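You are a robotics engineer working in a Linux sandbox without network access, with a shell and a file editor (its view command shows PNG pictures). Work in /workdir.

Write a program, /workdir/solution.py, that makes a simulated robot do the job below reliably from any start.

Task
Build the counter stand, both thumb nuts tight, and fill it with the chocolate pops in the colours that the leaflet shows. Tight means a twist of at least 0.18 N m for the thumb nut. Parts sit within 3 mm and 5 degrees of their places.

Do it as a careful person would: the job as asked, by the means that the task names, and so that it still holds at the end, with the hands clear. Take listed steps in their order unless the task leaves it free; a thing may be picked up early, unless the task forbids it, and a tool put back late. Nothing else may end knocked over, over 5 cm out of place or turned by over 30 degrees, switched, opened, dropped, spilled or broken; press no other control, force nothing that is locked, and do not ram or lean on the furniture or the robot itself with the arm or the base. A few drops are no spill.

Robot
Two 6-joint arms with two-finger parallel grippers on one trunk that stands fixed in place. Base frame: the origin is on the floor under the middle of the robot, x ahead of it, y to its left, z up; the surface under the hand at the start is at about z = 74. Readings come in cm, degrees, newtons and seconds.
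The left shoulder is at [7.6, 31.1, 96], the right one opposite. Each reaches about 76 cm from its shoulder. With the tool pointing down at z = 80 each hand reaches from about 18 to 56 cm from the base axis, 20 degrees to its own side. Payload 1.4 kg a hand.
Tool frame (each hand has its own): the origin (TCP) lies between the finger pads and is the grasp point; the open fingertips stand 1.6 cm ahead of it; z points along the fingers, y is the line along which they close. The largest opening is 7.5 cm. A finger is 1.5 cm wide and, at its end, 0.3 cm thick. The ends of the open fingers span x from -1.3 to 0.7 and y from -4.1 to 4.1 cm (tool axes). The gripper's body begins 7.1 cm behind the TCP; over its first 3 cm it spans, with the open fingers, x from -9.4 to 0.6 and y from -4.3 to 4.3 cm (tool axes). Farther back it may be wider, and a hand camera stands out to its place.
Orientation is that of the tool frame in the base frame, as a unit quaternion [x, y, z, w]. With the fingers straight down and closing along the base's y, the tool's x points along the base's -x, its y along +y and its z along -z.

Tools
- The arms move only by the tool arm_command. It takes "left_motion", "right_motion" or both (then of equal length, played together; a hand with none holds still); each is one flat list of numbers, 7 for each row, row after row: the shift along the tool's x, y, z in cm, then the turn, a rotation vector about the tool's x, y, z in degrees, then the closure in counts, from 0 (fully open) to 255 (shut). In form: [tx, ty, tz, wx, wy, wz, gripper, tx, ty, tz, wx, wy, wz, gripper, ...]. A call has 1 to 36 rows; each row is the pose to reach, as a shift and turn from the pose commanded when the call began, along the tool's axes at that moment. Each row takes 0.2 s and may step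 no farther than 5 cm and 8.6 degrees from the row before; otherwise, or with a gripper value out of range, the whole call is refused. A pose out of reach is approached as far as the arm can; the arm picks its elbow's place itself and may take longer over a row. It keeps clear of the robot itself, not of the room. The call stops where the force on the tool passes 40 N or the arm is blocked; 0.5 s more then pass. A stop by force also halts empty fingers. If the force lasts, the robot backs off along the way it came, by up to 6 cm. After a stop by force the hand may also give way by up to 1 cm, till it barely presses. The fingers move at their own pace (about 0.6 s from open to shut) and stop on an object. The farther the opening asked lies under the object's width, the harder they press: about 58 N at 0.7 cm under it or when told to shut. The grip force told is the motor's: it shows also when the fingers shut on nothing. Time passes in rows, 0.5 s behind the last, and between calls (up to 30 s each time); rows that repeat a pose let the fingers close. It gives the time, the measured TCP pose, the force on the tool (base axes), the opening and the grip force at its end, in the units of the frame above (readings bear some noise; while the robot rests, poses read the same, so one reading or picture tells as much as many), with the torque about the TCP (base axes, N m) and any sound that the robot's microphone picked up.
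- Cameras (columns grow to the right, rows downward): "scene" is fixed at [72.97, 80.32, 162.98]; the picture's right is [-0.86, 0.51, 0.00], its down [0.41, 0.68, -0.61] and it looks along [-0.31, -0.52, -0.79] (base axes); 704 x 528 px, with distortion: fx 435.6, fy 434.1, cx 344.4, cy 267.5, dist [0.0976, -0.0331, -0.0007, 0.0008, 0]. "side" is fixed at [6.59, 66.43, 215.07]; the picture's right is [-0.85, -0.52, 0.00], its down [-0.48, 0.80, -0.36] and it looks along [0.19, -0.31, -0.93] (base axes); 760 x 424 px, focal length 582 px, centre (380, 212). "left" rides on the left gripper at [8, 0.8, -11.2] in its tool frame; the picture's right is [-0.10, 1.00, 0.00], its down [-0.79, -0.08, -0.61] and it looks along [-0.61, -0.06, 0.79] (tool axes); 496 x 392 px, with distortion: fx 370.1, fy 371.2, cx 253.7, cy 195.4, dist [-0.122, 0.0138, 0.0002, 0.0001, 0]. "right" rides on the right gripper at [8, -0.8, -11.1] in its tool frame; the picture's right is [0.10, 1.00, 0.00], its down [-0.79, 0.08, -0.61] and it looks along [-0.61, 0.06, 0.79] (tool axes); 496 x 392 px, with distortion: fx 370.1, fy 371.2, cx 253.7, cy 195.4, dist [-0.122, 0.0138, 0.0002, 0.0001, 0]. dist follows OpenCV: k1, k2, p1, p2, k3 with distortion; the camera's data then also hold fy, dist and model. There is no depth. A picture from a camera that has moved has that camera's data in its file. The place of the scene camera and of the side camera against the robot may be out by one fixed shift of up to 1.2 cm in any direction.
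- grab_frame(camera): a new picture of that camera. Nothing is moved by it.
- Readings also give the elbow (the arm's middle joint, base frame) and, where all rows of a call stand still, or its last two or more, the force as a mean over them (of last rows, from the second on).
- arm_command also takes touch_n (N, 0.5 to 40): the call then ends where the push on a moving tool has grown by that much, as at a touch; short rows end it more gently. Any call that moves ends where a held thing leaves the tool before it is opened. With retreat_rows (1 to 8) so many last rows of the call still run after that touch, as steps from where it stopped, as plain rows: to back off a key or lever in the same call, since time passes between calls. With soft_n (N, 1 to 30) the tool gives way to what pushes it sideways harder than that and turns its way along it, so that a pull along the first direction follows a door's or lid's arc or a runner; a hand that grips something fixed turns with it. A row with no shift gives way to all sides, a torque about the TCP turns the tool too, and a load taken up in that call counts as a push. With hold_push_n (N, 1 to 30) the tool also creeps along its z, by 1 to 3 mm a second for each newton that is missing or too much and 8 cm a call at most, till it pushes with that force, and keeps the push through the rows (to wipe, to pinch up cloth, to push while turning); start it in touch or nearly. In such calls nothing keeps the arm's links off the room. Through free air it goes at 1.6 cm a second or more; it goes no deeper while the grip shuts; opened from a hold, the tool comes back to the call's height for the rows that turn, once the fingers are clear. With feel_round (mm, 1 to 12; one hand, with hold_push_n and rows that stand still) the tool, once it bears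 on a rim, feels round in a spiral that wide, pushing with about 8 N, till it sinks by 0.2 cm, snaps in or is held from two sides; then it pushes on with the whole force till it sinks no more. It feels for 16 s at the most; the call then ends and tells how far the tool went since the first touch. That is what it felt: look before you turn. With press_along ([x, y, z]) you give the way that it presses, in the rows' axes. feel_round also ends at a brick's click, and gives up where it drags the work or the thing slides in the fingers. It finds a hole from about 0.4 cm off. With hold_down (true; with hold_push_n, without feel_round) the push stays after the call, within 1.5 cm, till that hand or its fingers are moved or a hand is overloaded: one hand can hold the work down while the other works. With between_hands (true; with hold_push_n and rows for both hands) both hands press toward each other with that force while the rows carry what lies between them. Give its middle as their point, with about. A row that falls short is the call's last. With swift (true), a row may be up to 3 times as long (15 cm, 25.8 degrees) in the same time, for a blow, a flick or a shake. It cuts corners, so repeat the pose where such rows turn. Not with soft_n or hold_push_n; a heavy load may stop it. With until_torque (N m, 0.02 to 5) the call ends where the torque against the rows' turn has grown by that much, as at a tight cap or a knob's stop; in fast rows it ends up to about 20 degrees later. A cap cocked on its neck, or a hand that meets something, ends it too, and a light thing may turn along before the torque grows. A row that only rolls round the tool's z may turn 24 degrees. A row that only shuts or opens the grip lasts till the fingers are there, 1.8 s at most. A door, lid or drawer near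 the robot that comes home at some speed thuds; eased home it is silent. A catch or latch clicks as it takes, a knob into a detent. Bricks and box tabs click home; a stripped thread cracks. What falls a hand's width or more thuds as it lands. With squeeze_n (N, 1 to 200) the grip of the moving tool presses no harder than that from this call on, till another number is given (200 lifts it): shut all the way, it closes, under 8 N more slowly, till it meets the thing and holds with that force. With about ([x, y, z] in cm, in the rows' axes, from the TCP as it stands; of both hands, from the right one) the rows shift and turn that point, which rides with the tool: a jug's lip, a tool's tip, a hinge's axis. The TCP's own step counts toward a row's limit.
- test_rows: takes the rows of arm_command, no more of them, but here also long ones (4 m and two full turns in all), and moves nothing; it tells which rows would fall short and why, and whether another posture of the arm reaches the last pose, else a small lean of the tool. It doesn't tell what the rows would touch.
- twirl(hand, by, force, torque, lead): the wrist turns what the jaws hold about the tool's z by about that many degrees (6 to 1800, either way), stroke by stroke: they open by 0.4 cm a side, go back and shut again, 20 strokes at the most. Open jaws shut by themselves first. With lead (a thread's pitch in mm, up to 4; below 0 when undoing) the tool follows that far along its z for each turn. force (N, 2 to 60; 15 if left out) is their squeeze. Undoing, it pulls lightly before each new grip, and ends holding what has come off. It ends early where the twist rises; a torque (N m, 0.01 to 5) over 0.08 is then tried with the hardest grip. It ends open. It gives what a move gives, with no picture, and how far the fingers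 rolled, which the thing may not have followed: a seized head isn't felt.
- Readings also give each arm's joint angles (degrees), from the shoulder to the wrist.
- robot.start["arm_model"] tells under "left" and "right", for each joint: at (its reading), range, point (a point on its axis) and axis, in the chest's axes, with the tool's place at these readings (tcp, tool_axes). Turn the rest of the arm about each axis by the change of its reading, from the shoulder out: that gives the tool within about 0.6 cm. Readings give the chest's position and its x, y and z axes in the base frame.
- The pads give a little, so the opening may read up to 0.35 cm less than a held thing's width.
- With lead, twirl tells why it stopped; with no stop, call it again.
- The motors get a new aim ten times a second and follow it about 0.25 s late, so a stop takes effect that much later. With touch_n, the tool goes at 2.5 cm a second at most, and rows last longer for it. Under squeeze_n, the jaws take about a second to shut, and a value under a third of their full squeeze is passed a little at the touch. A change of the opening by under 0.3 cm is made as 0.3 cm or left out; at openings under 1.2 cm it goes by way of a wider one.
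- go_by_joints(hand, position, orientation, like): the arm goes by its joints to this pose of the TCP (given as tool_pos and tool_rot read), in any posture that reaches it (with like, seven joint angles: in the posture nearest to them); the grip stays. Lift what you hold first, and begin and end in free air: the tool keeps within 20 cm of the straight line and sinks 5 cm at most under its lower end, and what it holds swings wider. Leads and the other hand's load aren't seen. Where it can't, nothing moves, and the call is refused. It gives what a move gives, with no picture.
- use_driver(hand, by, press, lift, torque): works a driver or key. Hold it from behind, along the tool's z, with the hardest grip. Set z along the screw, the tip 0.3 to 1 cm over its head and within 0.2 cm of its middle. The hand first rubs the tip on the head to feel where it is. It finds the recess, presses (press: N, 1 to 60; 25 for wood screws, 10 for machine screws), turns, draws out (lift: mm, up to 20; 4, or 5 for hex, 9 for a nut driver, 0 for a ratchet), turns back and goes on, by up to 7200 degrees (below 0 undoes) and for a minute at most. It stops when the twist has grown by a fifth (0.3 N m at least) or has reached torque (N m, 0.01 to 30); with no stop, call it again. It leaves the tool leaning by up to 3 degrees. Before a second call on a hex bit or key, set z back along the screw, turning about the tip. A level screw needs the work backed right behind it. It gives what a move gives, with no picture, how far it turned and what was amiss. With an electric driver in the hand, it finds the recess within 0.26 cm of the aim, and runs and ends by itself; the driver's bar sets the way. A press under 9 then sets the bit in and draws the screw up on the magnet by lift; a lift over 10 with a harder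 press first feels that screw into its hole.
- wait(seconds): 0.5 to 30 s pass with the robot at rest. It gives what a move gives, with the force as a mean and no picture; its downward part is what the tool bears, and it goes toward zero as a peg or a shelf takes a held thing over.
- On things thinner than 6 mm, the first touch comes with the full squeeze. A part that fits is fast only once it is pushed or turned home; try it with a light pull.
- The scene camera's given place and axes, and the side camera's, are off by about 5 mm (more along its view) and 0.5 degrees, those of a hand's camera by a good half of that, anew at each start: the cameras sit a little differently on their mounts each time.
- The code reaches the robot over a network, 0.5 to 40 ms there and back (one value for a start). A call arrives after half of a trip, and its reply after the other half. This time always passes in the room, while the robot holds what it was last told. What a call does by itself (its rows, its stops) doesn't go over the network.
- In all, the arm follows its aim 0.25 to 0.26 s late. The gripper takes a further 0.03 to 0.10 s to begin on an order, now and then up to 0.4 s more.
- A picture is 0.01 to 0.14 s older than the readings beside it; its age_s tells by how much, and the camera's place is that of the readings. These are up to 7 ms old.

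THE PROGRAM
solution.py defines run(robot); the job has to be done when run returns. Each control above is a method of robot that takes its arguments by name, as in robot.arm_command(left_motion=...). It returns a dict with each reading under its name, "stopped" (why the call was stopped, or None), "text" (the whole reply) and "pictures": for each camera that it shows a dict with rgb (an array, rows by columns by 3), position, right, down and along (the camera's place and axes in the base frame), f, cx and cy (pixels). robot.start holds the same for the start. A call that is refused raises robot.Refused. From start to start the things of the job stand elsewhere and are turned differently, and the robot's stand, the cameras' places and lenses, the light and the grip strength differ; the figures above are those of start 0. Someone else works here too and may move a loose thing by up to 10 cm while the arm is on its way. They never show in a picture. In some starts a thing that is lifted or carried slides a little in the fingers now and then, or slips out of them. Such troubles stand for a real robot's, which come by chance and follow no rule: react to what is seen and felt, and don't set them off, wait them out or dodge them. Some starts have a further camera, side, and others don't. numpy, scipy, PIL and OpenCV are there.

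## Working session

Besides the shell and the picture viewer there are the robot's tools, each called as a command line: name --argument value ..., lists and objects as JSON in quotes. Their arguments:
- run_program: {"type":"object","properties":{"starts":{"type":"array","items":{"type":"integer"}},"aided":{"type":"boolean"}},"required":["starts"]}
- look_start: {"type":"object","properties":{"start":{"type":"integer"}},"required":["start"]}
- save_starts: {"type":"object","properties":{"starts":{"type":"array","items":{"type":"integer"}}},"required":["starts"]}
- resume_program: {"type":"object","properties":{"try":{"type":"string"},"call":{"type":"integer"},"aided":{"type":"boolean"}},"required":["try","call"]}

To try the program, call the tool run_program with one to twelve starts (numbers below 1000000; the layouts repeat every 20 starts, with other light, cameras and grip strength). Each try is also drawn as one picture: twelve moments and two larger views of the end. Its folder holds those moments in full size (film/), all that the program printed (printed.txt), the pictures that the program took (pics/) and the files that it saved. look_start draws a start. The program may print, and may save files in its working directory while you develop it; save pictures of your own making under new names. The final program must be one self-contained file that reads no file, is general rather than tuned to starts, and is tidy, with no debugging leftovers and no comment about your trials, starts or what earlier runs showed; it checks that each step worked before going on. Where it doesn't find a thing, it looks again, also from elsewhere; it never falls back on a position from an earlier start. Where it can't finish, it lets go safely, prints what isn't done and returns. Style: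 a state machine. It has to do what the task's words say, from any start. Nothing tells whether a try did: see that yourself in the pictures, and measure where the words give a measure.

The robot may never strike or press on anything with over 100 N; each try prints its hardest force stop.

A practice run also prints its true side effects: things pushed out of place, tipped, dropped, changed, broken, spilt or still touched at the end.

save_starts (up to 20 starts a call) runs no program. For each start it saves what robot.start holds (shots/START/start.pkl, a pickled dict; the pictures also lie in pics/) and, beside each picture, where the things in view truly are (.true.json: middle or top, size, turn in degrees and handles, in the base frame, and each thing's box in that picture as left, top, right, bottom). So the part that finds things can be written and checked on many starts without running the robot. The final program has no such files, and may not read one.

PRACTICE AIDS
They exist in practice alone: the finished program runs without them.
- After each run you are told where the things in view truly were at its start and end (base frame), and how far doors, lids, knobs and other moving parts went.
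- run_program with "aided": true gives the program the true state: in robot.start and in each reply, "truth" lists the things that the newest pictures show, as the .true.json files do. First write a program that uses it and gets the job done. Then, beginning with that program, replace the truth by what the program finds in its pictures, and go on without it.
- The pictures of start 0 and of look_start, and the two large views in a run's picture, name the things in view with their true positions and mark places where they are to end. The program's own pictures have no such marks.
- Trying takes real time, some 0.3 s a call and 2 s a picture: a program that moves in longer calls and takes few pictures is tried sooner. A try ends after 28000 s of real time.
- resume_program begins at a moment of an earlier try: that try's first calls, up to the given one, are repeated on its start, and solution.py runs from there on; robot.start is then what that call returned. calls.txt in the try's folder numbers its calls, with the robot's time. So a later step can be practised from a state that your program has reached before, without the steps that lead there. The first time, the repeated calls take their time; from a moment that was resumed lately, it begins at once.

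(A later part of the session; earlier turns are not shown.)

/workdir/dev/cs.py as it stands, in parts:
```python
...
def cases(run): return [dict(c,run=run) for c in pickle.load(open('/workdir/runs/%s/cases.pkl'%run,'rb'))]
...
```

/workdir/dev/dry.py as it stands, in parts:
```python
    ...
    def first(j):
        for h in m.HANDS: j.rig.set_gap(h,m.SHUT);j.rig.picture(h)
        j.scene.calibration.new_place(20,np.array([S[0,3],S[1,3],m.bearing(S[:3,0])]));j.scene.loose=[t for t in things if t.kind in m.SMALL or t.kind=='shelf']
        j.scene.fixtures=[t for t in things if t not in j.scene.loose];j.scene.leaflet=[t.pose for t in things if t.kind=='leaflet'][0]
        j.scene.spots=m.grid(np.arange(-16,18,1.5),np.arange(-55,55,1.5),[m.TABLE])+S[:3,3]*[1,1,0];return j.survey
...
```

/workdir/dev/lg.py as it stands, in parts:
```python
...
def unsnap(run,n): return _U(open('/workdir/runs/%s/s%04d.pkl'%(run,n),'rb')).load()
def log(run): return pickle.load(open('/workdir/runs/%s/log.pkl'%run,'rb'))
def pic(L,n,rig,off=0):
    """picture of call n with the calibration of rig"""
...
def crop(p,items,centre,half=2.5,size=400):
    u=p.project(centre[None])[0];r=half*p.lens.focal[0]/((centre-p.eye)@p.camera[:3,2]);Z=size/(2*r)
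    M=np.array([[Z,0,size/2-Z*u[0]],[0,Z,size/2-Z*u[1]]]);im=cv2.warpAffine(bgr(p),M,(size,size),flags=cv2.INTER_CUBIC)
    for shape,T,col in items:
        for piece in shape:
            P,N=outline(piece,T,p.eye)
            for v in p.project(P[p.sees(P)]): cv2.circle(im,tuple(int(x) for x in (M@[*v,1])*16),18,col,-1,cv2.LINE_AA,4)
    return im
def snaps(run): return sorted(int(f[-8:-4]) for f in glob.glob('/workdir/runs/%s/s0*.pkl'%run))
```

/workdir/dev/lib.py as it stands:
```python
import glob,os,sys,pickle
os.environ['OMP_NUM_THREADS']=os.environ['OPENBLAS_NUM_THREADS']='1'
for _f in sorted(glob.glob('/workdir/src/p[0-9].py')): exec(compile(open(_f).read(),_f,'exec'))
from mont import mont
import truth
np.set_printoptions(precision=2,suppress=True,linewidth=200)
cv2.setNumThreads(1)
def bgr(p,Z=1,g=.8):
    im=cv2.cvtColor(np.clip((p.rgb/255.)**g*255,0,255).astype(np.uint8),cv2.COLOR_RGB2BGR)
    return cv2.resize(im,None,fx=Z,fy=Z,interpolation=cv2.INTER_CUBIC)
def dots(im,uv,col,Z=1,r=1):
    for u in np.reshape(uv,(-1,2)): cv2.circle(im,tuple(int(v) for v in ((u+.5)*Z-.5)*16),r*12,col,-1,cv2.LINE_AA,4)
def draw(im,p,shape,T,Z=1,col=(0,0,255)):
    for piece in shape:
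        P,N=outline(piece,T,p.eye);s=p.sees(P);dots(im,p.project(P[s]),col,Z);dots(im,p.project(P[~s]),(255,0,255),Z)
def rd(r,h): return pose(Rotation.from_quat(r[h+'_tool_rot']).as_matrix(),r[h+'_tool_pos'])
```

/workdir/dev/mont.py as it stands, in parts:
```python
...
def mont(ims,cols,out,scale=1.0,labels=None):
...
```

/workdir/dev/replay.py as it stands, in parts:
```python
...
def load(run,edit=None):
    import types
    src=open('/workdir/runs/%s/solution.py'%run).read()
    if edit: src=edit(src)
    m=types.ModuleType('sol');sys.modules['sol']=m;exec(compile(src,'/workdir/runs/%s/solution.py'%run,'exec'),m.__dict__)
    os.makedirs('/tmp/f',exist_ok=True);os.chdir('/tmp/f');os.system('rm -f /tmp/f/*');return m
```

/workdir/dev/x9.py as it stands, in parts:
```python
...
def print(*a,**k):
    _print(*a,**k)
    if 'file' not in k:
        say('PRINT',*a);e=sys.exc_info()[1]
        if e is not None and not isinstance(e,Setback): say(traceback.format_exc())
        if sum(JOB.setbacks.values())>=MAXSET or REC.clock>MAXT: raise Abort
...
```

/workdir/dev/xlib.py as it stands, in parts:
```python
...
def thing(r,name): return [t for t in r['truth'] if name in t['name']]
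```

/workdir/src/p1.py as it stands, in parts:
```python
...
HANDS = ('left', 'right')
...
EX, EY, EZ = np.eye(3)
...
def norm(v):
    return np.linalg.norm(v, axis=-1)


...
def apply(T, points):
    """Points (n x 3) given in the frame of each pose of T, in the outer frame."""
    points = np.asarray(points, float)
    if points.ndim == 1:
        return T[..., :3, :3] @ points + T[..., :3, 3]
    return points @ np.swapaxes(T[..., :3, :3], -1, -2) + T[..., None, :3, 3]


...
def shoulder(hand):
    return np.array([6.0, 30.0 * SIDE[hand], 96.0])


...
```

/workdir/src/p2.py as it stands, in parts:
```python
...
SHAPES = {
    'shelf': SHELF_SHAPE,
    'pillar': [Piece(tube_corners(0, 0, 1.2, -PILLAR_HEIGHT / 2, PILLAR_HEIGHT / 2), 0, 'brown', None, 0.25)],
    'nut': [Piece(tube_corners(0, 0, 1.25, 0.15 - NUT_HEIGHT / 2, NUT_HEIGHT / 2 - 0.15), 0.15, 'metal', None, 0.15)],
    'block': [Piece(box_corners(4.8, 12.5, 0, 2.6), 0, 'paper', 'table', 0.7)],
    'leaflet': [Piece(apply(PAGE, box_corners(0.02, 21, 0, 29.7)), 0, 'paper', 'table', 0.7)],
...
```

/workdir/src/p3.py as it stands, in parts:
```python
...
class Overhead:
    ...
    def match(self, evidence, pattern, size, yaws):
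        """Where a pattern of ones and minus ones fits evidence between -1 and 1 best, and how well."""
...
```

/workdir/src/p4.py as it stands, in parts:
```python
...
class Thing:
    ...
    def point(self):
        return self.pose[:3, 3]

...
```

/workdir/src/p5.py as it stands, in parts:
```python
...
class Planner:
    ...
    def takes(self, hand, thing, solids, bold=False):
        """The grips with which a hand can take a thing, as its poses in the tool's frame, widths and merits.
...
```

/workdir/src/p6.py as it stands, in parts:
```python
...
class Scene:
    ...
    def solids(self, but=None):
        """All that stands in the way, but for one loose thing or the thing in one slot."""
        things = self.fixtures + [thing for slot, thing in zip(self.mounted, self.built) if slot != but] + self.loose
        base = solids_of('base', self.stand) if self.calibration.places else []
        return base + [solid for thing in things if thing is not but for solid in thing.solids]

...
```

```bash
cd /workdir/dev; grep -E "STATE|PRINT|PLAN|STOP|TEXT|SEEN|LOWER" ../runs/026_start211/dbg.txt | awk -F'[[ ]' '$2<=416 || $2>=640' | grep -v "STATE recover\|STATE survey" | cut -c1-190; grep STOCK ../runs/026_start211/dbg.txt | grep -o "^\[[0-9]* \|('nut'[^)]*)" | tr '\n' ' '
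```

```text
[103 176s] STATE pick ('pillar', 4.2, 12.5)
[103 176s] PLAN pillar [54.64 49.57 76.5 ] left 40.59  w 2.40 tilt 14 15
[113 193s] STATE put ('pillar', 4.2, 12.5)
[141 225s] LOWER pillar 0.01 mouth 7.20 [ 0.02 -0.05  0.36 -0.03  0.01 -0.01] [ 4.17 12.51  4.71] 0.1 TRUE (array([ 4.3, 12.4,  4.7]), 1, 31.0)
[147 230s] SEEN pillar [ 0.04 -0.04  0.02] tilt 0.4 0.79 True TRUE (array([ 4.3, 12.5,  4.7]), 0, 30.0)
[147 230s] STATE pick ('pillar', 4.2, -12.5)
[147 230s] PLAN pillar [53.71 -8.04 76.5 ] left 38.75  w 2.40 tilt 35 35
[159 250s] STATE put ('pillar', 4.2, -12.5)
[187 287s] LOWER pillar -0.02 mouth 7.20 [-0.05 -0.07 -0.04 -0.04 -0.08  0.02] [  4.16 -12.58   4.68] 0.1 TRUE (array([  4.2, -12.5,   4.7]), 0, 139.0)
[193 292s] SEEN pillar [ 0.   -0.07  0.02] tilt 1.0 0.77 True TRUE (array([  4.1, -12.6,   4.7]), 0, 138.0)
[193 292s] STATE pick ('shelf', 4.2, 0.0)
[193 292s] PLAN shelf [25.75 36.75 75.7 ] left 40.04  w 4.00 tilt 0 0
[203 307s] STATE put ('shelf', 4.2, 0.0)
[223 331s] LOWER shelf 0.02 mouth 2.20 [ 0.19  0.27  0.15 -0.09  0.03 -0.02] [4.1  0.04 7.72] 0.3 TRUE (array([4.1, 0.1, 8.6]), 0, -90.0)
[229 336s] SEEN shelf [-0.02  0.04  0.05] tilt 0.4 0.67 True TRUE (array([4.1, 0.1, 8.6]), 0, -90.0)
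[229 336s] STATE pick ('nut', 4.2, 12.5)
[229 336s] PLAN nut [24.35 -9.8  74.8 ] left 36.13  w 2.80 tilt 7 7
[243 364s] STATE put ('nut', 4.2, 12.5)
[256 382s] LOWER nut 0.46 mouth 0.50 [-0.09  0.06  0.1  -0.04 -0.01 -0.46] [ 4.15 12.48 10.16] 0.1 TRUE (array([ 4.1, 12.5, 10.2]), 1, -11.0)
[280 418s] LOWER nut 0.42 mouth 0.50 [ 0.19  0.47  0.01 -0.07  0.04 -0.42] [ 4.12 12.54 10.12] 0.5 TRUE (array([ 4. , 12.6, 10.2]), 0, -12.0)
[305 455s] LOWER nut 0.06 mouth 0.50 [ 0.09  0.22  0.04 -0.02 -0.01 -0.06] [ 4.25 12.63  9.76] 0.2 TRUE (array([ 4.5, 12.6, 10.2]), 1, -12.0)
[311 460s] SEEN nut [ 0.5  -0.07  0.37] tilt 2.8 0.02 False TRUE (array([ 8.9, 12.3,  1.4]), 90, -139.0)
[314 465s] SEEN nut [0.68 0.11 0.06] tilt 4.4 0.01 False TRUE (array([ 8.9, 12.3,  1.4]), 90, -139.0)
[317 468s] SEEN nut [-0.17  0.08  0.65] tilt 0.4 0.00 False TRUE (array([ 8.9, 12.3,  1.4]), 90, -139.0)
[320 473s] SEEN nut [0.42 0.28 0.07] tilt 0.8 0.00 False TRUE (array([ 8.9, 12.3,  1.4]), 90, -139.0)
[323 476s] PRINT put: the nut does not sit in its place
[416 621s] STATE pick ('nut', 4.2, 12.5)
[416 621s] PLAN nut [66.56 67.9  74.8 ] left 22.63  w 2.80 tilt 52 52
[654 1091s] PRINT choose: no nut can be taken
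[654 1091s] STATE pick ('nut', 4.2, -12.5)
[654 1091s] PLAN white [24.01 13.71 75.5 ] left 47.45 relay w 3.00 tilt 14 19
[663 1133s] STATE set_down ('nut', 4.2, -12.5)
[673 1151s] LOWER white 0.33 mouth 0.00 [-0.12  0.41  0.11 -0.07  0.01 -0.33] [-19.11 -22.04   1.33] 80.4 TRUE (array([-18.99, -21.97,   1.  ]), 80, -114.0)
[678 1155s] PRINT choose: no nut can be taken
[758 1284s] PRINT choose: no nut can be taken
[837 1423s] PRINT choose: no nut can be taken
[910 1556s] STATE pick ('nut', 4.2, -12.5)
[910 1556s] PLAN nut [29.31 19.8  74.8 ] left 17.41  w 2.80 tilt 7 7
[920 1599s] PRINT pick: the fingers did not close on the nut
[994 1721s] STATE pick ('nut', 4.2, -12.5)
[994 1721s] PLAN white [44.74 80.51 75.5 ] left 46.03 relay w 3.00 tilt 49 29
[1004 1766s] STATE set_down ('nut', 4.2, -12.5)
[1015 1790s] LOWER white 0.21 mouth 0.00 [ 0.55  0.25  0.07 -0.06  0.27 -0.21] [ 5.43 46.6   1.23] 80.6 TRUE (array([ 5.51, 46.61,  1.  ]), 80, -159.0)
[1020 1796s] STATE pick ('nut', 4.2, -12.5)
[1020 1796s] PLAN nut [29.41 20.   75.4 ] left 34.81 relay w 2.80 tilt 56 35
[1032 1827s] STATE set_down ('nut', 4.2, -12.5)
[1032 1827s] PRINT set_down: no free way for the left arm
[1037 1843s] STATE put_aside ('nut', 4.2, -12.5)
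[1037 1843s] STATE set_down ('nut', 4.2, -12.5)
[1048 1865s] LOWER nut -0.17 mouth 0.00 [ 0.76  0.56 -0.03 -0.05  0.32  0.17] [-1.55 45.18  1.69] 81.7 TRUE (array([-2.01, 45.14,  1.5 ]), 100, -122.0)
[1053 1870s] STATE pick ('nut', 4.2, -12.5)
[1053 1870s] PLAN nut [ 41.23 -13.24  75.4 ] left 32.96  w 2.80 tilt 52 28
[1065 1884s] STATE put ('nut', 4.2, -12.5)
[1080 1913s] LOWER nut -0.32 mouth 0.50 [ 0.2   0.47  0.14 -0.09 -0.04  0.32] [  4.1  -12.53   9.38] 0.5 TRUE (array([  4.18, -12.37,   9.5 ]), 168, 74.0)
[1086 1918s] SEEN nut [ 0.07 -0.09 -0.72] tilt 1.7 0.83 False TRUE (array([  4.28, -12.48,   9.  ]), 180, 76.0)
[1089 1922s] SEEN nut [ 0.12 -0.1  -0.59] tilt 3.3 0.80 False TRUE (array([  4.28, -12.48,   9.  ]), 180, 76.0)
[1092 1926s] SEEN nut [ 0.12  0.04 -0.61] tilt 0.1 0.82 False TRUE (array([  4.28, -12.48,   9.  ]), 180, 76.0)
[1095 1931s] SEEN nut [ 0.08 -0.06 -0.76] tilt 1.7 0.75 False TRUE (array([  4.28, -12.48,   9.  ]), 180, 76.0)
[1098 1936s] PRINT put: the nut does not sit in its place
[1179 2065s] STATE check ('nut', 4.2, -12.5)
[1185 2088s] SEEN shelf [-0.02  0.03  0.02] tilt 0.5 0.85 True TRUE (array([4.1 , 0.13, 8.6 ]), 0, -89.0)
[1185 2088s] SEEN nut [ 0.09 -0.04  0.04] tilt 1.6 0.77 True TRUE (array([ 4.12, 12.53,  9.  ]), 0, 21.0)
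[1185 2088s] STATE finish ('nut', 4.2, 12.5)
[1187 2099s] PRINT Not done: nut at y = -12 cm, ruby at y = -8 cm, ruby at y = +8 cm, white at y = -3 cm, milk at y = +3 cm, white at y = -11 cm, milk at y = +11 cm, milk at y = -5 cm, white
[103  ('nut', [24.4, -9.8, 75.0], 0.84) ('nut', [66.4, 68.0, 74.7], 0.81) [416  ('nut', [66.6, 67.9, 74.8], 0.85) ('nut', [29.2, 19.9, 75.4], 0.59) [654  ('nut', [29.2, 19.9, 75.4], 0.64) [758  ('nut', [29.3, 19.9, 75.4], 0.52) [837  ('nut', [29.2, 19.9, 75.3], 0.61) [910  ('nut', [29.3, 19.8, 75.2], 0.52) [994  ('nut', [29.4, 20.0, 75.5], 0.54) [1179  
```

```bash
cd /workdir/dev; awk -F'[[ ]' '$2>=243 && $2<=308' ../runs/026_start211/dbg.txt | grep -v ' cam \|refit' | cut -c1-170
```

```text
[243 364s]  MEAS [13.73 41.89  3.41] 0.8 TRUE (array([13.6, 41.8,  3. ]), 1, -50.0)
[243 364s] STATE put ('nut', 4.2, 12.5)
[245 373s]  WATCH True
[248 374s]  MEAS [ 3.9  12.76 12.88] 1.2 TRUE (array([ 3.8, 12.9, 12.9]), 1, -11.0)
[249 376s]   slide left aim-now [ 0.11 -0.1  -0.03  0.15 -0.01  0.09] at [33.89 19.58 86.75] F [ 1.  0. -1.]
[250 377s]   slide left aim-now [ 0.18 -0.17 -0.05  0.2   0.02  0.04] at [33.93 19.55 85.97] F [ 1. -1.  1.]
[251 378s]   slide left aim-now [ 0.26 -0.22 -0.06  0.22 -0.05  0.07] at [33.97 19.63 85.51] F [ 1. -0. -1.]
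[252 379s]   slide left aim-now [ 0.33 -0.27 -0.06  0.21 -0.05 -0.06] at [34.02 19.6  85.39] F [ 0. -0. -1.]
[253 380s]   slide left aim-now [ 0.08 -0.15 -0.07  0.17 -0.09 -0.07] at [34.07 19.63 85.15] F [0. 0. 1.]
[254 381s]   slide left aim-now [-0.04 -0.1  -0.08  0.13 -0.15 -0.32] at [34.09 19.65 85.15] F [ 1. -0.  4.]
[255 382s]   slide left aim-now [-0.28 -0.03  0.02  0.13 -0.13 -0.55] at [34.07 19.58 85.13] F [-0.  1.  6.]
[256 382s]   slide left aim-now [-0.25 -0.01  0.09  0.09 -0.14 -0.79] at [34.08 19.59 85.11] F [-1.  0.  7.]
[256 382s] LOWER nut 0.46 mouth 0.50 [-0.09  0.06  0.1  -0.04 -0.01 -0.46] [ 4.15 12.48 10.16] 0.1 TRUE (array([ 4.1, 12.5, 10.2]), 1, -11.0)
[257 384s]   slide left aim-now [-0.25 -0.12 -0.05  0.44 -0.23 -0.78] at [34.13 19.68 85.11] F [-2.  0.  5.]
[258 386s]   slide left aim-now [ 0.17  0.96  0.14 -0.33 -0.03 -0.81] at [34.05 19.57 85.14] F [0. 1. 8.]
[259 388s]   slide left aim-now [-0.29 -0.23  0.08  0.47 -0.39 -0.8 ] at [34.11 19.54 85.13] F [-1.  2.  6.]
[260 390s]   slide left aim-now [ 0.23  1.17 -0.1  -0.34  0.13 -0.8 ] at [34.06 19.69 85.13] F [0. 0. 6.]
[261 392s]   slide left aim-now [-0.98  0.01  0.17  0.33 -0.61 -0.74] at [34.08 19.47 85.07] F [-1.  2.  6.]
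[262 395s]   slide left aim-now [ 0.61  0.65  0.02 -0.19  0.32 -0.78] at [34.1  19.73 85.1 ] F [ 0. -1.  7.]
[263 397s]   slide left aim-now [-1.29  0.98  0.09  0.02 -0.77 -0.79] at [34.03 19.42 85.12] F [-1.  2.  5.]
[264 399s]   slide left aim-now [ 0.99  0.01  0.02  0.1   0.35 -0.8 ] at [34.15 19.79 85.13] F [-0. -1.  5.]
[265 401s]   slide left aim-now [-1.47  1.36  0.09 -0.41 -0.7  -0.8 ] at [34.   19.34 85.13] F [-0.  2.  6.]
[266 404s]   slide left aim-now [ 0.82 -0.19  0.01  0.47  0.26 -0.79] at [34.16 19.75 85.12] F [-1. -0.  4.]
[266 404s] RUB False [ 4.08 12.34 10.16] 1.0 TRUE (array([ 4.1, 12.5, 10.2]), 2, -11.0)
[267 406s]   slide left aim-now [ 0.   -0.66  0.18  0.27 -0.03  0.38] at [33.77 19.61 87.18] F [-1.  0. -1.]
[268 408s]  WATCH False
[271 409s]  MEAS [ 4.46 12.41 12.19] 0.7 TRUE (array([ 4.4, 12.5, 12.2]), 1, -12.0)
[272 410s]   slide left aim-now [-0.07  0.4  -0.   -0.11  0.04 -0.29] at [34.13 19.48 86.48] F [ 0.  0. -1.]
[273 412s]   slide left aim-now [-0.09  0.64 -0.12 -0.09 -0.04 -0.35] at [34.05 19.58 86.04] F [-0. -0.  0.]
[274 412s]   slide left aim-now [-0.21  0.44 -0.08 -0.05 -0.08 -0.29] at [33.99 19.58 85.73] F [-1.  0. -1.]
[275 413s]   slide left aim-now [-0.31  0.41 -0.09 -0.07 -0.01 -0.37] at [34.04 19.48 85.56] F [-1.  1. -1.]
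[276 414s]   slide left aim-now [-0.37  0.49 -0.21 -0.12  0.01 -0.41] at [34.08 19.48 85.35] F [ 1. -1. -1.]
[277 415s]   slide left aim-now [-0.19  0.59 -0.41 -0.22 -0.   -0.47] at [34.15 19.52 85.16] F [ 1. -0.  3.]
[278 416s]   slide left aim-now [-0.06  1.01 -0.31 -0.25  0.05 -0.72] at [34.1  19.47 85.16] F [0. 0. 4.]
[279 417s]   slide left aim-now [ 0.05  1.29 -0.3  -0.29  0.08 -0.94] at [34.1  19.47 85.13] F [-0. -0.  7.]
[280 418s]   slide left aim-now [ 0.17  1.47 -0.3  -0.34  0.1  -1.17] at [34.1  19.48 85.11] F [-0.  1.  6.]
[280 418s] LOWER nut 0.42 mouth 0.50 [ 0.19  0.47  0.01 -0.07  0.04 -0.42] [ 4.12 12.54 10.12] 0.5 TRUE (array([ 4. , 12.6, 10.2]), 0, -12.0)
[281 420s]   slide left aim-now [ 0.08  0.93 -0.31 -0.02  0.01 -1.17] at [34.17 19.56 85.11] F [-1. -0.  4.]
[282 422s]   slide left aim-now [ 0.52  2.1  -0.14 -0.77  0.23 -1.18] at [34.06 19.45 85.12] F [1. 0. 7.]
[283 424s]   slide left aim-now [ 0.01  0.7  -0.2  -0.   -0.1  -1.16] at [34.14 19.42 85.1 ] F [-1.  1.  6.]
[284 426s]   slide left aim-now [ 0.65  2.09 -0.36 -0.85  0.45 -1.2 ] at [34.11 19.57 85.14] F [ 1. -2.  7.]
[285 428s]   slide left aim-now [-0.42  1.   -0.21 -0.18 -0.26 -1.14] at [34.12 19.34 85.08] F [-0.  1.  5.]
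[286 430s]   slide left aim-now [ 1.46  1.82 -0.37 -0.72  0.64 -1.18] at [34.13 19.67 85.12] F [ 0. -2.  7.]
[287 432s]   slide left aim-now [-0.39  1.8  -0.2  -0.54 -0.41 -1.16] at [34.08 19.34 85.1 ] F [-2.  2.  6.]
[288 435s]   slide left aim-now [ 1.61  1.34 -0.37 -0.43  0.74 -1.18] at [34.14 19.69 85.12] F [ 1. -1.  7.]
[289 437s]   slide left aim-now [-0.76  2.45 -0.17 -0.98 -0.33 -1.19] at [34.03 19.28 85.13] F [1. 1. 5.]
[290 439s]   slide left aim-now [ 1.52  0.89 -0.27 -0.09  0.65 -1.17] at [34.17 19.68 85.11] F [-1. -2.  6.]
[290 439s] RUB False [ 4.06 12.36 10.11] 1.5 TRUE (array([ 4. , 12.6, 10.2]), 2, -12.0)
[291 441s]   slide left aim-now [-0.24 -0.03 -0.38  0.05 -0.11  0.01] at [33.98 19.63 87.58] F [-0. -0. -2.]
[292 444s]  WATCH True
[295 445s]  MEAS [ 3.95 12.57 12.22] 0.3 TRUE (array([ 4.2, 12.5, 12.6]), 1, -11.0)
[296 446s]   slide left aim-now [-0.12  0.37  0.03 -0.15  0.08 -0.28] at [33.8  19.47 86.86] F [ 0. -0. -2.]
[297 447s]   slide left aim-now [ 0.31  0.74  0.09 -0.25  0.16 -0.31] at [33.81 19.43 86.38] F [-0.  0.  0.]
[298 448s]   slide left aim-now [ 0.34  0.62 -0.01 -0.22  0.13 -0.38] at [33.68 19.53 86.19] F [-0. -0. -0.]
[299 449s]   slide left aim-now [ 0.45  0.67  0.06 -0.29  0.19 -0.39] at [33.74 19.48 85.95] F [ 0.  0. -1.]
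[300 450s]   slide left aim-now [-0.    0.25  0.05 -0.15  0.11 -0.28] at [33.55 19.61 85.59] F [ 1.  0. -1.]
[301 451s]   slide left aim-now [-0.03  0.34 -0.04 -0.18 -0.01 -0.28] at [33.65 19.68 85.35] F [-2.  1. -1.]
[302 452s]   slide left aim-now [ 0.32  0.32  0.14 -0.17  0.07 -0.38] at [33.64 19.52 85.2 ] F [-1.  1. -1.]
[303 453s]   slide left aim-now [ 0.37  0.32  0.12 -0.19  0.05 -0.58] at [33.67 19.56 85.15] F [ 1. -0.  1.]
[304 454s]   slide left aim-now [ 0.26  0.46  0.25 -0.2   0.08 -0.82] at [33.67 19.52 85.13] F [-0.  2.  5.]
[305 455s]   slide left aim-now [ 0.37  0.62  0.23 -0.22  0.06 -1.06] at [33.68 19.55 85.12] F [-1.  1.  5.]
[305 455s] LOWER nut 0.06 mouth 0.50 [ 0.09  0.22  0.04 -0.02 -0.01 -0.06] [ 4.25 12.63  9.76] 0.2 TRUE (array([ 4.5, 12.6, 10.2]), 1, -12.0)
[306 456s]   slide left aim-now [-0.1   0.03 -0.12 -0.07 -0.03 -0.23] at [33.75 19.58 85.2 ] F [ 1. -1. -1.]
[307 457s]   gap left (np.float64(3.5999999999999996),) 3.58 0.20
[308 459s]   slide left aim-now [ 0.16  0.19  0.01 -0.08  0.01  0.04] at [33.47 19.69 88.55] F [-0. -0. -1.]
```

```bash
cd /workdir/dev; awk -F'[[ ]' '$2==248 || $2==271 || $2==295' ../runs/026_start211/dbg.txt | cut -c1-170; cat > tmp.py <<'E'
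from lg import *
run='026_start211';L=log(run);j=unsnap(run,243);C=pickle.load(open('/workdir/runs/%s/cases.pkl'%run,'rb'))
ims=[];lab=[]
for c in C:
    if c['n'] in (248,271,295,311,1086):
        for d in c['pics']:
            p=pic(L,d['n'],j.rig);p.camera=d['camera'];T=c['result'][0]
            ims.append(crop(p,[(SHAPES['nut'],T,(0,0,255)),(SHAPES['nut'],c['T'],(255,0,0))],T[:3,3],3,300));lab.append('%d %s %.2f'%(c['n'],d['hand'],c['result'][1]))
mont(ims[:12],4,'/workdir/v/a.png',1,lab)
E
python tmp.py
```

```text
[248 374s]  cam left reach 8 179 198 [-0.1  -0.28 -0.1  -0.03  0.06 -0.12]
[248 374s]  refit nut [-0.28 -0.45  0.06 -0.02  0.04 -0.02] 0.55
[248 374s]  MEAS [ 3.9  12.76 12.88] 1.2 TRUE (array([ 3.8, 12.9, 12.9]), 1, -11.0)
[271 409s]  cam left reach 9 191 196 [-0.16 -0.25  0.16 -0.01  0.2  -0.14]
[271 409s]  refit nut [-0.04  0.06  0.08  0.05  0.08 -0.03] 0.58
[271 409s]  MEAS [ 4.46 12.41 12.19] 0.7 TRUE (array([ 4.4, 12.5, 12.2]), 1, -12.0)
[295 445s]  cam left reach 9 197 204 [-0.2  -0.14 -0.23  0.05  0.15 -0.11]
[295 445s]  refit nut [-0.01 -0.05  0.    0.29 -0.11 -0.37] 0.49
[295 445s]  MEAS [ 3.95 12.57 12.22] 0.3 TRUE (array([ 4.2, 12.5, 12.6]), 1, -11.0)
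```

View /workdir/v/a.png

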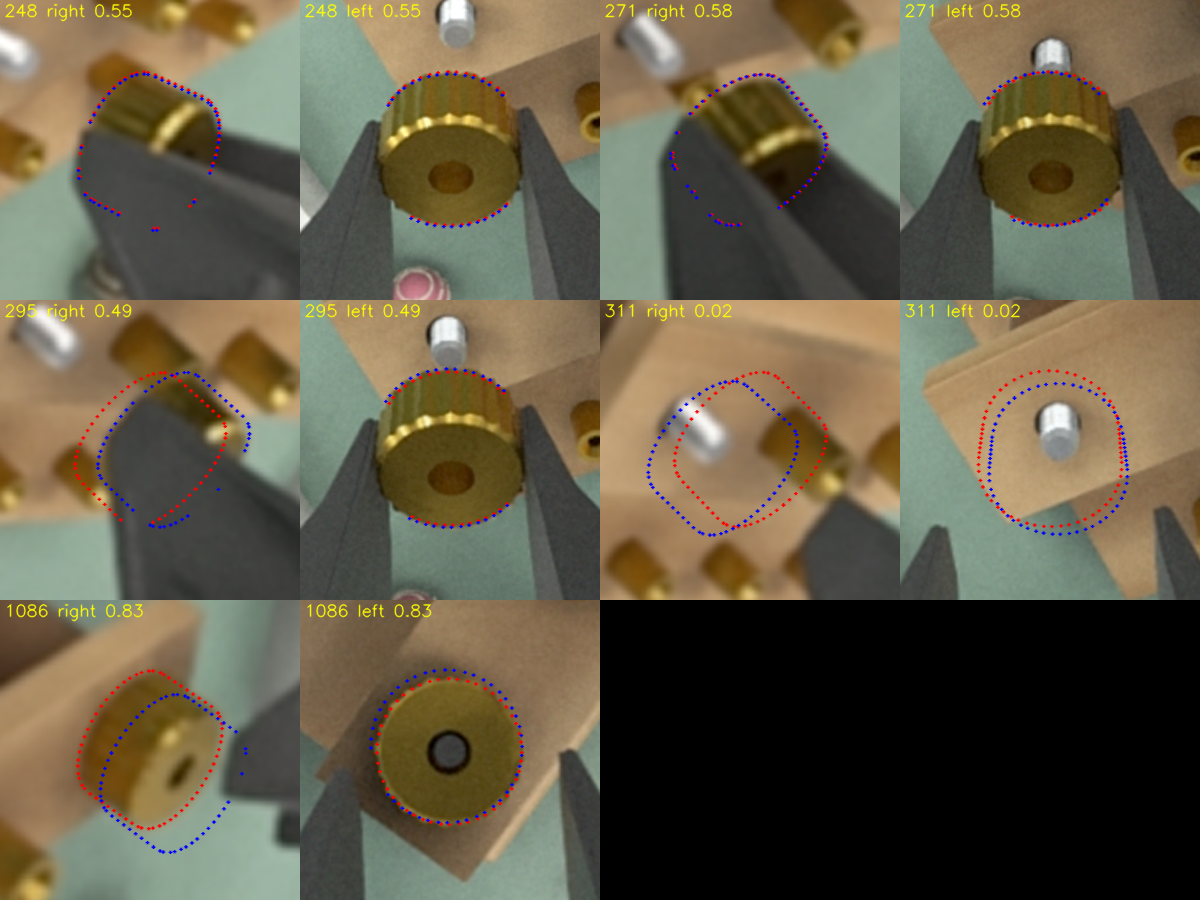

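```bash
cd /workdir/dev; grep -E "STATE drag|PRINT|PLAN|STOP|TEXT|SHORT" ../runs/026_start208/dbg.txt | cut -c1-170 | head -40; grep STOCK ../runs/026_start208/dbg.txt | grep -o "^\[[0-9]* \|('nut'[^)]*)" | tr '\n' ' '
```

```text
[95 165s] STATE drag ('pillar', 4.2, 12.5)
[95 165s] PLAN drag nut [74.42 54.53 74.8 ] [-5.65 -2.03 -0.  ] tilt 59
[156 267s] STATE drag ('pillar', 4.2, 12.5)
[156 267s] PLAN drag nut [74.43 54.71 74.8 ] [-5.64 -2.04 -0.  ] tilt 57
[223 384s] PLAN pillar [65.38 10.51 76.5 ] left 38.03  w 2.40 tilt 42 42
[272 457s] PLAN pillar [37.85 33.48 76.5 ] left 29.23  w 2.40 tilt 14 13
[325 526s] PLAN shelf [34.6  15.76 75.73] left 34.80  w 4.00 tilt 14 14
[370 602s] PLAN nut [ 67.17 -16.72  74.8 ] right 44.07 relay w 2.80 tilt 42 42
[396 656s] PLAN nut [43.44 -1.88 74.8 ] left 35.39  w 2.80 tilt 21 21
[639 1111s] STOP stopped in row 3 (left hand): the torque grew by the amount asked; the commanded pose is now the measured one
[652 1124s] STATE drag ('nut', 4.2, -12.5)
[652 1124s] PLAN drag nut [73.86 54.37 74.8 ] [-5.65 -2.03 -0.  ] tilt 64
[724 1248s] PLAN nut [71.74 53.47 74.8 ] left 34.75 relay w 2.80 tilt 55 55
[731 1281s] PRINT pick: the fingers did not close on the nut
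[788 1353s] PLAN nut [72.44 54.68 74.8 ] left 35.58 relay w 2.80 tilt 55 55
[797 1387s] PRINT pick: the fingers did not close on the nut
[863 1488s] STATE drag ('nut', 4.2, -12.5)
[863 1488s] PLAN drag nut [73.73 54.83 74.8 ] [-5.63 -2.06 -0.  ] tilt 61
[920 1594s] PLAN nut [72.7  54.32 74.8 ] left 31.96 relay w 2.80 tilt 55 55
[928 1624s] PRINT pick: the fingers did not close on the nut
[988 1699s] STATE drag ('nut', 4.2, -12.5)
[988 1699s] PLAN drag nut [74.72 53.95 74.8 ] [-5.67 -1.97 -0.  ] tilt 69
[1047 1800s] PLAN nut [72.15 52.76 74.8 ] left 32.43 relay w 2.80 tilt 51 51
[1056 1834s] PRINT pick: the fingers did not close on the nut
[1107 1900s] PLAN nut [73.43 53.34 74.8 ] left 29.01 relay w 2.80 tilt 55 55
[1113 1931s] PRINT pick: the fingers did not close on the nut
[1167 1998s] PRINT choose: no nut can be taken
[1220 2094s] SHORT ['ch, approached as far as the arm can: row 22 (row 22: the arm would meet the other arm; short by 2.8 cm and 5.0 degrees)']
[1243 2130s] PRINT choose: no nut can be taken
[1305 2237s] PRINT choose: no nut can be taken
[1386 2391s] PRINT Not done: nut at y = -12 cm, ruby at y = -8 cm, white at y = -3 cm, milk at y = +3 cm, ruby at y = +8 cm, white at y = -11 cm, milk at y = -5 cm, ruby 
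[95  ('nut', [67.4, -16.9, 75.1], 0.86) ('nut', [74.4, 54.5, 74.7], 0.8) [156  ('nut', [67.6, -16.8, 74.8], 0.89) ('nut', [74.4, 54.7, 74.5], 0.82) [223  ('nut', [73.9, 54.4, 74.9], 0.89) ('nut', [67.2, -16.7, 75.0], 0.87) [724  ('nut', [71.7, 53.5, 74.5], 0.86) [788  ('nut', [72.4, 54.7, 74.6], 0.89) ('nut', [59.8, 26.9, 74.9], 0.65) [863  ('nut', [73.7, 54.8, 74.5], 0.88) [920  ('nut', [72.7, 54.3, 74.7], 0.85) [988  ('nut', [74.7, 53.9, 74.5], 0.81) [1047  ('nut', [72.1, 52.8, 74.9], 0.86) [1107  ('nut', [73.4, 53.3, 74.6], 0.85) [1167  ('nut', [75.6, 53.2, 74.5], 0.86) [1243  ('nut', [75.5, 53.2, 74.6], 0.84) [1305  ('nut', [75.4, 53.0, 74.6], 0.82) [1378  ('nut', [75.7, 53.1, 74.4], 0.89) 
```

```bash
cd /workdir/dev; awk -F'[[ ]' '$2>=95 && $2<=112 || $2>=724 && $2<=731' ../runs/026_start208/dbg.txt | grep -v ' cam \|STOCK' | cut -c1-170; cat > tmp.py <<'E'
from lg import *
run='026_start208';L=log(run);j=unsnap(run,95)
for i in list(range(95,112))+list(range(724,733)):
    t=[t for t in L[i][2].get('truth') or [] if 'nut' in t['name'] and t['centre'][0]>69]
    if t: print(i,L[i][0],t[0]['centre'],t[0]['tilt'],end=' | ')
E
python tmp.py; ls ../runs/026_start208/pics | head -20 | tr '\n' ' '
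```

```text
[95 165s] STATE drag ('pillar', 4.2, 12.5)
[95 165s] PLAN drag nut [74.42 54.53 74.8 ] [-5.65 -2.03 -0.  ] tilt 59
[98 174s]  refit nut [ 0.29  0.46  0.11 -0.    0.06  0.13] 0.90
[100 176s]   slide left aim-now [ 0.    0.05 -0.08 -0.06 -0.06 -0.01] at [73.84 54.72 77.99] F [-1. -1.  0.]
[101 177s]   slide left aim-now [-0.13  0.3  -0.05 -0.1  -0.11 -0.34] at [73.82 54.7  77.2 ] F [-0.  0.  2.]
[102 178s]   slide left aim-now [-0.35  0.82 -0.09 -0.19 -0.29 -0.68] at [73.88 54.84 77.21] F [ 3.  1. -0.]
[103 179s]   slide left aim-now [-0.54  1.34 -0.02 -0.36 -0.26 -0.9 ] at [73.95 54.63 77.09] F [-2. -1.  1.]
[104 180s]   slide left aim-now [-0.92  1.93  0.05 -0.53 -0.22 -1.1 ] at [73.96 54.61 77.07] F [-1. -2.  2.]
[106 190s]   slide left aim-now [-0.39  0.86  0.09 -0.23 -0.15 -0.03] at [67.35 52.28 76.  ] F [-1.  1.  1.]
[107 192s]   slide left aim-now [ 0.06 -0.65 -0.15  0.15 -0.01  0.86] at [67.19 52.29 79.13] F [ 0. -0. -1.]
[107 192s] STATE survey ('pillar', 4.2, 12.5)
[724 1248s] STATE pick ('nut', 4.2, -12.5)
[724 1248s] PLAN nut [71.74 53.47 74.8 ] left 34.75 relay w 2.80 tilt 55 55
[725 1269s]   gap left (np.float64(4.1), 3) 4.09 0.00
[728 1274s]  refit nut [-0.07  0.27  1.01 -0.5  -0.06 -0.18] 0.63
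[730 1279s]   slide left aim-now [-0.1   0.1  -0.07 -0.03 -0.03  0.24] at [70.43 52.51 75.81] F [ 0. -0.  1.]
[731 1281s]   gap left (0, 40) 0.00 4.80
[731 1281s] PRINT pick: the fingers did not close on the nut
[731 1281s] STATE recover ('nut', 4.2, -12.5)
95 grab_frame [74.4, 54.2, 74.8] 0 | 96 arm_command [74.4, 54.2, 74.8] 0 | 97 wait [74.4, 54.2, 74.8] 0 | 98 grab_frame [74.4, 54.2, 74.8] 0 | 99 arm_command [74.4, 54.2, 74.8] 0 | 100 arm_command [74.4, 54.2, 74.8] 0 | 101 arm_command [74.4, 54.2, 74.8] 0 | 102 arm_command [74.4, 54.2, 74.8] 0 | 103 arm_command [74.4, 54.2, 74.8] 0 | 104 arm_command [74.4, 54.2, 74.8] 0 | 105 arm_command [74.2, 54.1, 74.8] 0 | 106 arm_command [74.2, 54.1, 74.8] 0 | 107 arm_command [74.2, 54.1, 74.8] 0 | 108 arm_command [74.2, 54.1, 74.8] 0 | 109 wait [74.2, 54.1, 74.8] 0 | 110 grab_frame [74.2, 54.1, 74.8] 0 | 111 arm_command [74.2, 54.1, 74.8] 0 | 724 grab_frame [71.7, 53.1, 74.8] 0 | 725 arm_command [71.7, 53.1, 74.8] 0 | 726 arm_command [71.7, 53.1, 74.8] 0 | 727 wait [71.7, 53.1, 74.8] 0 | 728 grab_frame [71.7, 53.1, 74.8] 0 | 729 arm_command [71.7, 53.1, 74.8] 0 | 730 arm_command [71.7, 53.1, 74.8] 0 | 731 arm_command [72.6, 54.4, 74.8] 0 | 732 arm_command [72.6, 54.4, 74.8] 0 | 000_left.json 000_left.png 000_right.json 000_right.png 000_scene.json 000_scene.png 000_side.json 000_side.png 003_left.json 003_left.png 007_right.json 007_right.png 012_left.json 012_left.png 016_left.json 016_left.png 020_left.json 020_left.png 025_left.json 025_left.png 
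```

```bash
cd /workdir/dev; cat > tmp.py <<'E'
from lg import *
import re
for run in sorted(glob.glob('/workdir/runs/02[0-9]_start*')):
    run=os.path.basename(run)
    if not os.path.exists('/workdir/runs/%s/dbg.txt'%run): continue
    txt=open('/workdir/runs/%s/dbg.txt'%run).read().splitlines()
    st=[(int(re.match(r'\[(\d+)',l).group(1)),l.split()[3],i) for i,l in enumerate(txt) if ' STATE ' in l];L=None
    for (n,name,i),(n2,nx,i2) in zip(st,st[1:]):
        m=re.search(r'PLAN (drag )?(nut|pillar) \[([^\]]*)\].*tilt (\d+)',txt[i+1])
        if not m: continue
        P=np.array(m.group(3).split(),float);d=min(norm((P-shoulder(h))[:2]) for h in HANDS)
        if d<62: continue
        L=L or log(run)
        def tr(k):
            c=[np.array(t['centre']) for t in L[k][2].get('truth') or [] if m.group(2) in t['name']];c=min(c,key=lambda c:norm(c-P)) if c else None
            return None if c is None or norm(c-P)>9 else min(norm((c-shoulder(h))[:2]) for h in HANDS)
        ds=[x for x in (tr(k) for k in range(n,n2+1)) if x]
        try:
            j=unsnap(run,n);g=j.plan.grip[:3,3].round(2) if name=='pick' else apply(j.plan.first,1.6*EZ).round(2)[2]
            roll='' if name=='pick' else 'y.z %.2f'%j.plan.first[2,1]
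        except Exception as e: g=roll=''
        print(run,name,m.group(2),'d %.1f'%d,'tilt',m.group(4),g,roll,'true %.1f->%.1f'%(ds[0],ds[-1]) if ds else '',nx,[l.split(']')[1][6:] for l in txt[i:i2] if 'refit' in l][:1], [l.split('nut')[1] for l in txt[i:i2] if 'refit nut' in l][:1])
E
python tmp.py | sed "s/\['[^']*'\] \[/[/" | cut -c1-170
```

```text
021_start128 drag nut d 72.7 tilt 62 75.85 y.z -0.87 true 72.6->70.4 survey [' [0.03 0.12 0.41 0.12 0.38 0.53] 0.89']
021_start128 pick pillar d 62.4 tilt 42 [ 0.74 -0.    1.51]  true 62.4->62.2 put []
021_start128 pick nut d 62.9 tilt 42 [0.4  0.   1.14]  true 62.6->61.9 set_down [' [-0.5   0.22  1.13 -0.21 -0.17 -0.11] 0.72']
021_start128 drag nut d 70.8 tilt 57 75.44 y.z -0.82 true 70.4->66.6 survey [' [-0.34  0.05  0.62 -0.3  -0.07  0.02] 0.90']
021_start128 pick nut d 66.6 tilt 47 [0.43 0.   1.1 ]  true 66.6->66.0 put [' [ 0.04  0.55 -0.6  -0.2  -0.01 -0.1 ] 0.64']
021_start129 pick pillar d 63.4 tilt 42 [0.74 0.   1.52]  true 63.8->63.8 recover []
021_start129 pick pillar d 63.3 tilt 54 [0.89 0.   1.34]  true 63.8->63.6 put []
021_start142 drag nut d 71.9 tilt 64 75.65 y.z 0.87 true 71.1->67.1 survey [' [ 0.5  -0.22  0.28  0.03 -0.1   0.44] 0.88']
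021_start142 pick nut d 67.7 tilt 47 [0.45 0.   1.12]  true 67.1->66.5 put [' [ 0.13  0.3   0.45 -0.29  0.21 -0.05] 0.64']
021_start143 pick nut d 64.7 tilt 42 [0.47 0.   1.23]  true 64.8->63.8 put [' [ 0.08  0.53 -0.02 -0.45 -0.05  0.03] 0.59']
022_start145 drag nut d 70.4 tilt 51 75.0 y.z -0.78 true 69.4->64.0 survey [' [ 0.33 -0.26  0.22 -0.29  0.16  0.27] 0.71']
022_start145 pick nut d 64.8 tilt 42 [0.4  0.   1.14]  true 64.0->63.3 put [' [-0.36  0.23 -1.21 -0.08  0.14  0.05] 0.60']
022_start148 drag nut d 72.7 tilt 62 76.0 y.z -0.87 true 72.6->72.2 survey [' [-0.39  0.67 -0.22  0.1   0.11  0.24] 0.89']
022_start148 drag nut d 72.5 tilt 69 75.94 y.z 0.87 true 72.2->70.0 survey [' [ 0.13  0.56  0.57 -0.11 -0.1   0.4 ] 0.77']
022_start148 pick pillar d 62.5 tilt 42 [0.74 0.   1.51]  true 62.4->62.1 put []
022_start148 pick nut d 62.9 tilt 42 [0.4  0.   1.15]  true 62.6->61.9 set_down [' [-0.21  0.02 -1.19  0.13 -0.18  0.17] 0.67']
022_start148 drag nut d 70.3 tilt 58 75.36 y.z 0.82 true 70.0->66.4 survey [' [ 0.33  0.3  -0.93 -0.46 -0.27 -0.05] 0.88']
022_start148 pick nut d 66.6 tilt 47 [0.19 0.   1.71]  true 66.4->65.8 recover [' [-0.1   0.54 -0.75 -0.2  -0.19  0.07] 0.71']
022_start148 pick nut d 65.8 tilt 42 [0.4  0.   1.15]  true 65.8->65.3 put [' [-0.04  0.37 -0.46 -0.27  0.09 -0.14] 0.71']
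022_start151 pick nut d 71.2 tilt 52 [0.53 0.   1.12]  true 70.9->70.2 put [' [ 0.38  0.23  1.   -0.15  0.03  0.08] 0.69']
022_start151 pick nut d 65.9 tilt 47 [0.43 0.   1.1 ]  true 65.6->64.8 put [' [ 0.02  0.27 -0.74 -0.23  0.06 -0.01] 0.66']
024_start162 drag nut d 71.8 tilt 63 75.59 y.z 0.88 true 71.1->66.9 survey [' [ 0.36  0.21 -0.64  0.01 -0.13  0.22] 0.89']
024_start162 pick nut d 67.6 tilt 47 [ 0.43 -0.    1.1 ]  true 66.9->66.3 put [' [ 0.17  0.53  0.24 -0.26  0.04  0.07] 0.68']
024_start163 pick nut d 64.6 tilt 42 [ 0.42 -0.    1.17]  true 64.8->64.1 put [' [-0.16  0.24 -0.04 -0.35 -0.06  0.01] 0.57']
024_start169 pick pillar d 63.5 tilt 42 [ 0.74 -0.    1.51]  true 63.8->63.4 put []
024_start171 pick nut d 71.1 tilt 52 [ 0.52 -0.    1.11]  true 70.9->70.5 put [' [ 0.08  0.57 -0.79  0.14  0.13  0.42] 0.69']
024_start176 pick nut d 62.4 tilt 42 [0.4  0.   1.14]  true 63.9->63.2 put [' [-0.2   0.22  0.81 -0.22  0.22 -0.11] 0.75']
025_start182 drag nut d 71.7 tilt 63 75.78 y.z 0.88 true 71.1->68.1 survey [' [ 0.27  0.   -1.   -0.03  0.19  0.14] 0.89']
025_start182 pick nut d 68.8 tilt 52 [0.44 0.   1.05]  true 68.1->67.5 put [' [ 0.04  0.03  0.46 -0.12  0.01 -0.02] 0.68']
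025_start183 pick nut d 64.6 tilt 42 [0.4  0.   1.14]  true 64.8->64.2 put [' [-0.24  0.18 -0.04 -0.32 -0.11 -0.02] 0.65']
025_start185 pick nut d 70.6 tilt 55 [ 0.48 -0.06  1.84]  true 69.4->69.1 set_down [' [-0.69  1.28 -0.74 -0.14 -0.13  0.46] 0.70']
025_start188 drag nut d 72.9 tilt 66 76.16 y.z -0.86 true 72.6->72.3 survey [' [ 0.1   0.36 -0.72 -0.24  0.03  0.18] 0.73']
025_start188 drag nut d 72.5 tilt 60 76.06 y.z 0.86 true 72.3->72.0 survey [' [ 0.25  0.51  0.49 -0.04 -0.21  0.13] 0.90']
025_start188 pick pillar d 62.4 tilt 42 [0.74 0.   1.52]  true 62.4->62.0 put []
025_start188 pick nut d 63.0 tilt 47 [0.43 0.   1.1 ]  true 62.6->61.8 set_down [' [-0.29  0.03 -0.3   0.09 -0.22  0.15] 0.69']
025_start188 drag nut d 72.2 tilt 64 75.71 y.z 0.85 true 72.0->68.9 survey [' [ 0.52  0.52  0.03 -0.41  0.03 -0.15] 0.90']
025_start188 pick nut d 69.0 tilt 55 [0.48 0.06 1.85]  true 68.9->68.3 put [' [ 0.08  0.24  0.33 -0.14 -0.1  -0.07] 0.63']
026_start196 pick nut d 63.1 tilt 42 [ 0.4  -0.    1.14]  true 63.9->63.1 put [' [-0.19  0.22  0.53 -0.45 -0.15 -0.15] 0.78']
026_start202 drag nut d 71.7 tilt 62 75.53 y.z 0.88 true 71.1->66.3 survey [' [-0.02  0.1  -0.04  0.15  0.05  0.26] 0.86']
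026_start202 pick nut d 66.8 tilt 52 [ 0.44 -0.    1.05]  true 66.3->65.6 put [' [-0.18  0.61  0.   -0.35 -0.15 -0.01] 0.65']
026_start208 drag nut d 72.7 tilt 59 76.03 y.z 0.86 true 72.6->72.3 survey [' [ 0.29  0.46  0.11 -0.    0.06  0.13] 0.90']
026_start208 drag nut d 72.8 tilt 57 75.98 y.z -0.84 true 72.3->71.9 survey [' [ 0.37  0.14  0.39 -0.31  0.05  0.1 ] 0.84']
026_start208 pick pillar d 62.5 tilt 42 [0.74 0.   1.52]  true 62.4->62.1 put []
026_start208 pick nut d 62.6 tilt 42 [0.4  0.   1.14]  true 62.6->61.9 set_down [' [-0.52  0.04 -0.16  0.08 -0.43  0.07] 0.71']
026_start208 drag nut d 72.1 tilt 64 75.66 y.z -0.89 true 71.9->69.6 survey [' [-0.38  0.   -0.89 -0.43 -0.1  -0.24] 0.85']
026_start208 pick nut d 69.8 tilt 55 [0.48 0.06 1.84]  true 69.6->70.9 recover [' [-0.07  0.27  1.01 -0.5  -0.06 -0.18] 0.63']
026_start208 pick nut d 70.9 tilt 55 [ 0.48 -0.06  1.84]  true 70.9->72.2 recover [' [ 0.1   0.54 -0.18 -0.36  0.14 -0.2 ] 0.65']
026_start208 drag nut d 72.1 tilt 61 75.85 y.z -0.87 true 72.2->71.1 survey [' [-0.37  0.13  1.48 -0.26 -0.19 -0.29] 0.84']
026_start208 pick nut d 71.0 tilt 55 [ 0.48 -0.06  1.84]  true 71.1->72.8 recover [' [-0.32  0.43 -0.51 -0.3  -0.12 -0.24] 0.64']
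026_start208 drag nut d 72.8 tilt 69 75.77 y.z -0.93 true 72.8->70.3 survey [' [-0.72 -0.33  1.31 -0.26 -0.22 -0.3 ] 0.85']
026_start208 pick nut d 70.0 tilt 51 [0.43 0.06 1.88]  true 70.3->71.4 recover [' [-0.25  0.36  0.22 -0.27  0.16 -0.19] 0.63']
026_start208 pick nut d 71.4 tilt 55 [ 0.48 -0.06  1.85]  true 71.4->73.3 recover [' [-0.49  0.51 -0.88 -0.29 -0.13 -0.25] 0.61']
026_start209 pick pillar d 63.4 tilt 42 [0.74 0.   1.52]  true 63.8->63.3 put []
026_start211 pick nut d 71.4 tilt 52 [0.44 0.   1.05]  true 70.9->70.1 put [' [-0.01  0.26  0.87 -0.21 -0.17  0.14] 0.65']
```

```bash
cd /workdir/dev; cat > tmp.py <<'E'
from lg import *
for run,n in (('026_start208',724),('026_start208',788),('026_start208',1047),('025_start185',0),('025_start188',0)):
    L=log(run)
    if not n:
        n=[s for s in snaps(run) if (lambda j:isinstance(j.plan,Plan) and j.thing.kind=='nut' and j.plan.grip[2,3]>1.7)(unsnap(run,s))][0]
    j=unsnap(run,n);j.rig.reply=[r for r in L[:n+1] if 'left_tool_pos' in r[2]][-1][2];sc=j.scene;t=j.thing;j.planner.tried=[]
    def good(solids):
        g,w,m=j.planner.takes('left',t,solids);k=g[:,2,3]<1.4;return int(k.sum()),round(m[k].max(initial=-99),1),len(m)
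    print(run,n,t.point,'all',good(sc.solids(t)),'none',good([]))
    for o in sc.loose+sc.fixtures:
        if o is not t and norm(o.point-t.point)<35: print('   only',o.kind,o.point.round(1),good(o.solids))
E
python tmp.py
```

```text
026_start208 724 [71.74 53.47 74.8 ] all (0, np.float64(-99.0), 1) none (3, np.float64(6.1), 37)
   only white [42.2 58.3 75.5] (3, np.float64(6.1), 37)
   only milk [60.9 46.  75.5] (2, np.float64(6.1), 31)
   only milk [54.4 61.5 75.5] (3, np.float64(6.1), 36)
   only milk [56.  53.8 75.5] (2, np.float64(6.1), 24)
   only block [45.5 44.4 74.3] (0, np.float64(-99.0), 8)
026_start208 788 [72.44 54.68 74.8 ] all (0, np.float64(-99.0), 1) none (0, np.float64(-99.0), 12)
   only milk [54.3 61.3 75.5] (0, np.float64(-99.0), 12)
   only milk [55.8 53.7 75.5] (0, np.float64(-99.0), 8)
   only milk [60.6 45.9 75.5] (0, np.float64(-99.0), 7)
   only white [42.1 58.3 75.5] (0, np.float64(-99.0), 12)
   only nut [59.8 26.9 74.8] (0, np.float64(-99.0), 12)
   only block [45.7 44.4 74.1] (0, np.float64(-99.0), 4)
026_start208 1047 [72.15 52.76 74.8 ] all (0, np.float64(-99.0), 2) none (3, np.float64(5.6), 36)
   only white [42.3 58.2 75.5] (3, np.float64(5.6), 36)
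   only milk [54.4 61.2 75.5] (3, np.float64(5.6), 35)
   only milk [55.9 53.5 75.5] (2, np.float64(5.6), 24)
   only milk [60.6 45.6 75.5] (2, np.float64(5.6), 27)
   only block [45.6 44.3 74.1] (0, np.float64(-99.0), 9)
025_start185 98 [48.06 86.68 74.8 ] all (0, np.float64(-99.0), 1) none (0, np.float64(-99.0), 23)
   only white [28.3 78.5 75.5] (0, np.float64(-99.0), 23)
   only milk [34.5 60.  75.5] (0, np.float64(-99.0), 23)
   only milk [57.2 55.1 75.5] (0, np.float64(-99.0), 23)
   only milk [26.4 62.2 75.5] (0, np.float64(-99.0), 23)
   only white [35.  87.2 75.5] (0, np.float64(-99.0), 23)
   only block [42.8 72.7 74.1] (0, np.float64(-99.0), 1)
025_start188 609 [70.9  53.45 74.8 ] all (0, np.float64(-99.0), 5) none (8, np.float64(9.9), 59)
   only white [42.2 58.4 75.5] (8, np.float64(9.9), 59)
   only milk [54.3 61.4 75.5] (8, np.float64(9.9), 56)
   only milk [56.8 54.  75.5] (5, np.float64(9.9), 42)
   only milk [61.2 45.9 75.5] (7, np.float64(9.9), 58)
   only block [45.1 44.1 74.1] (1, np.float64(4.3), 18)
```

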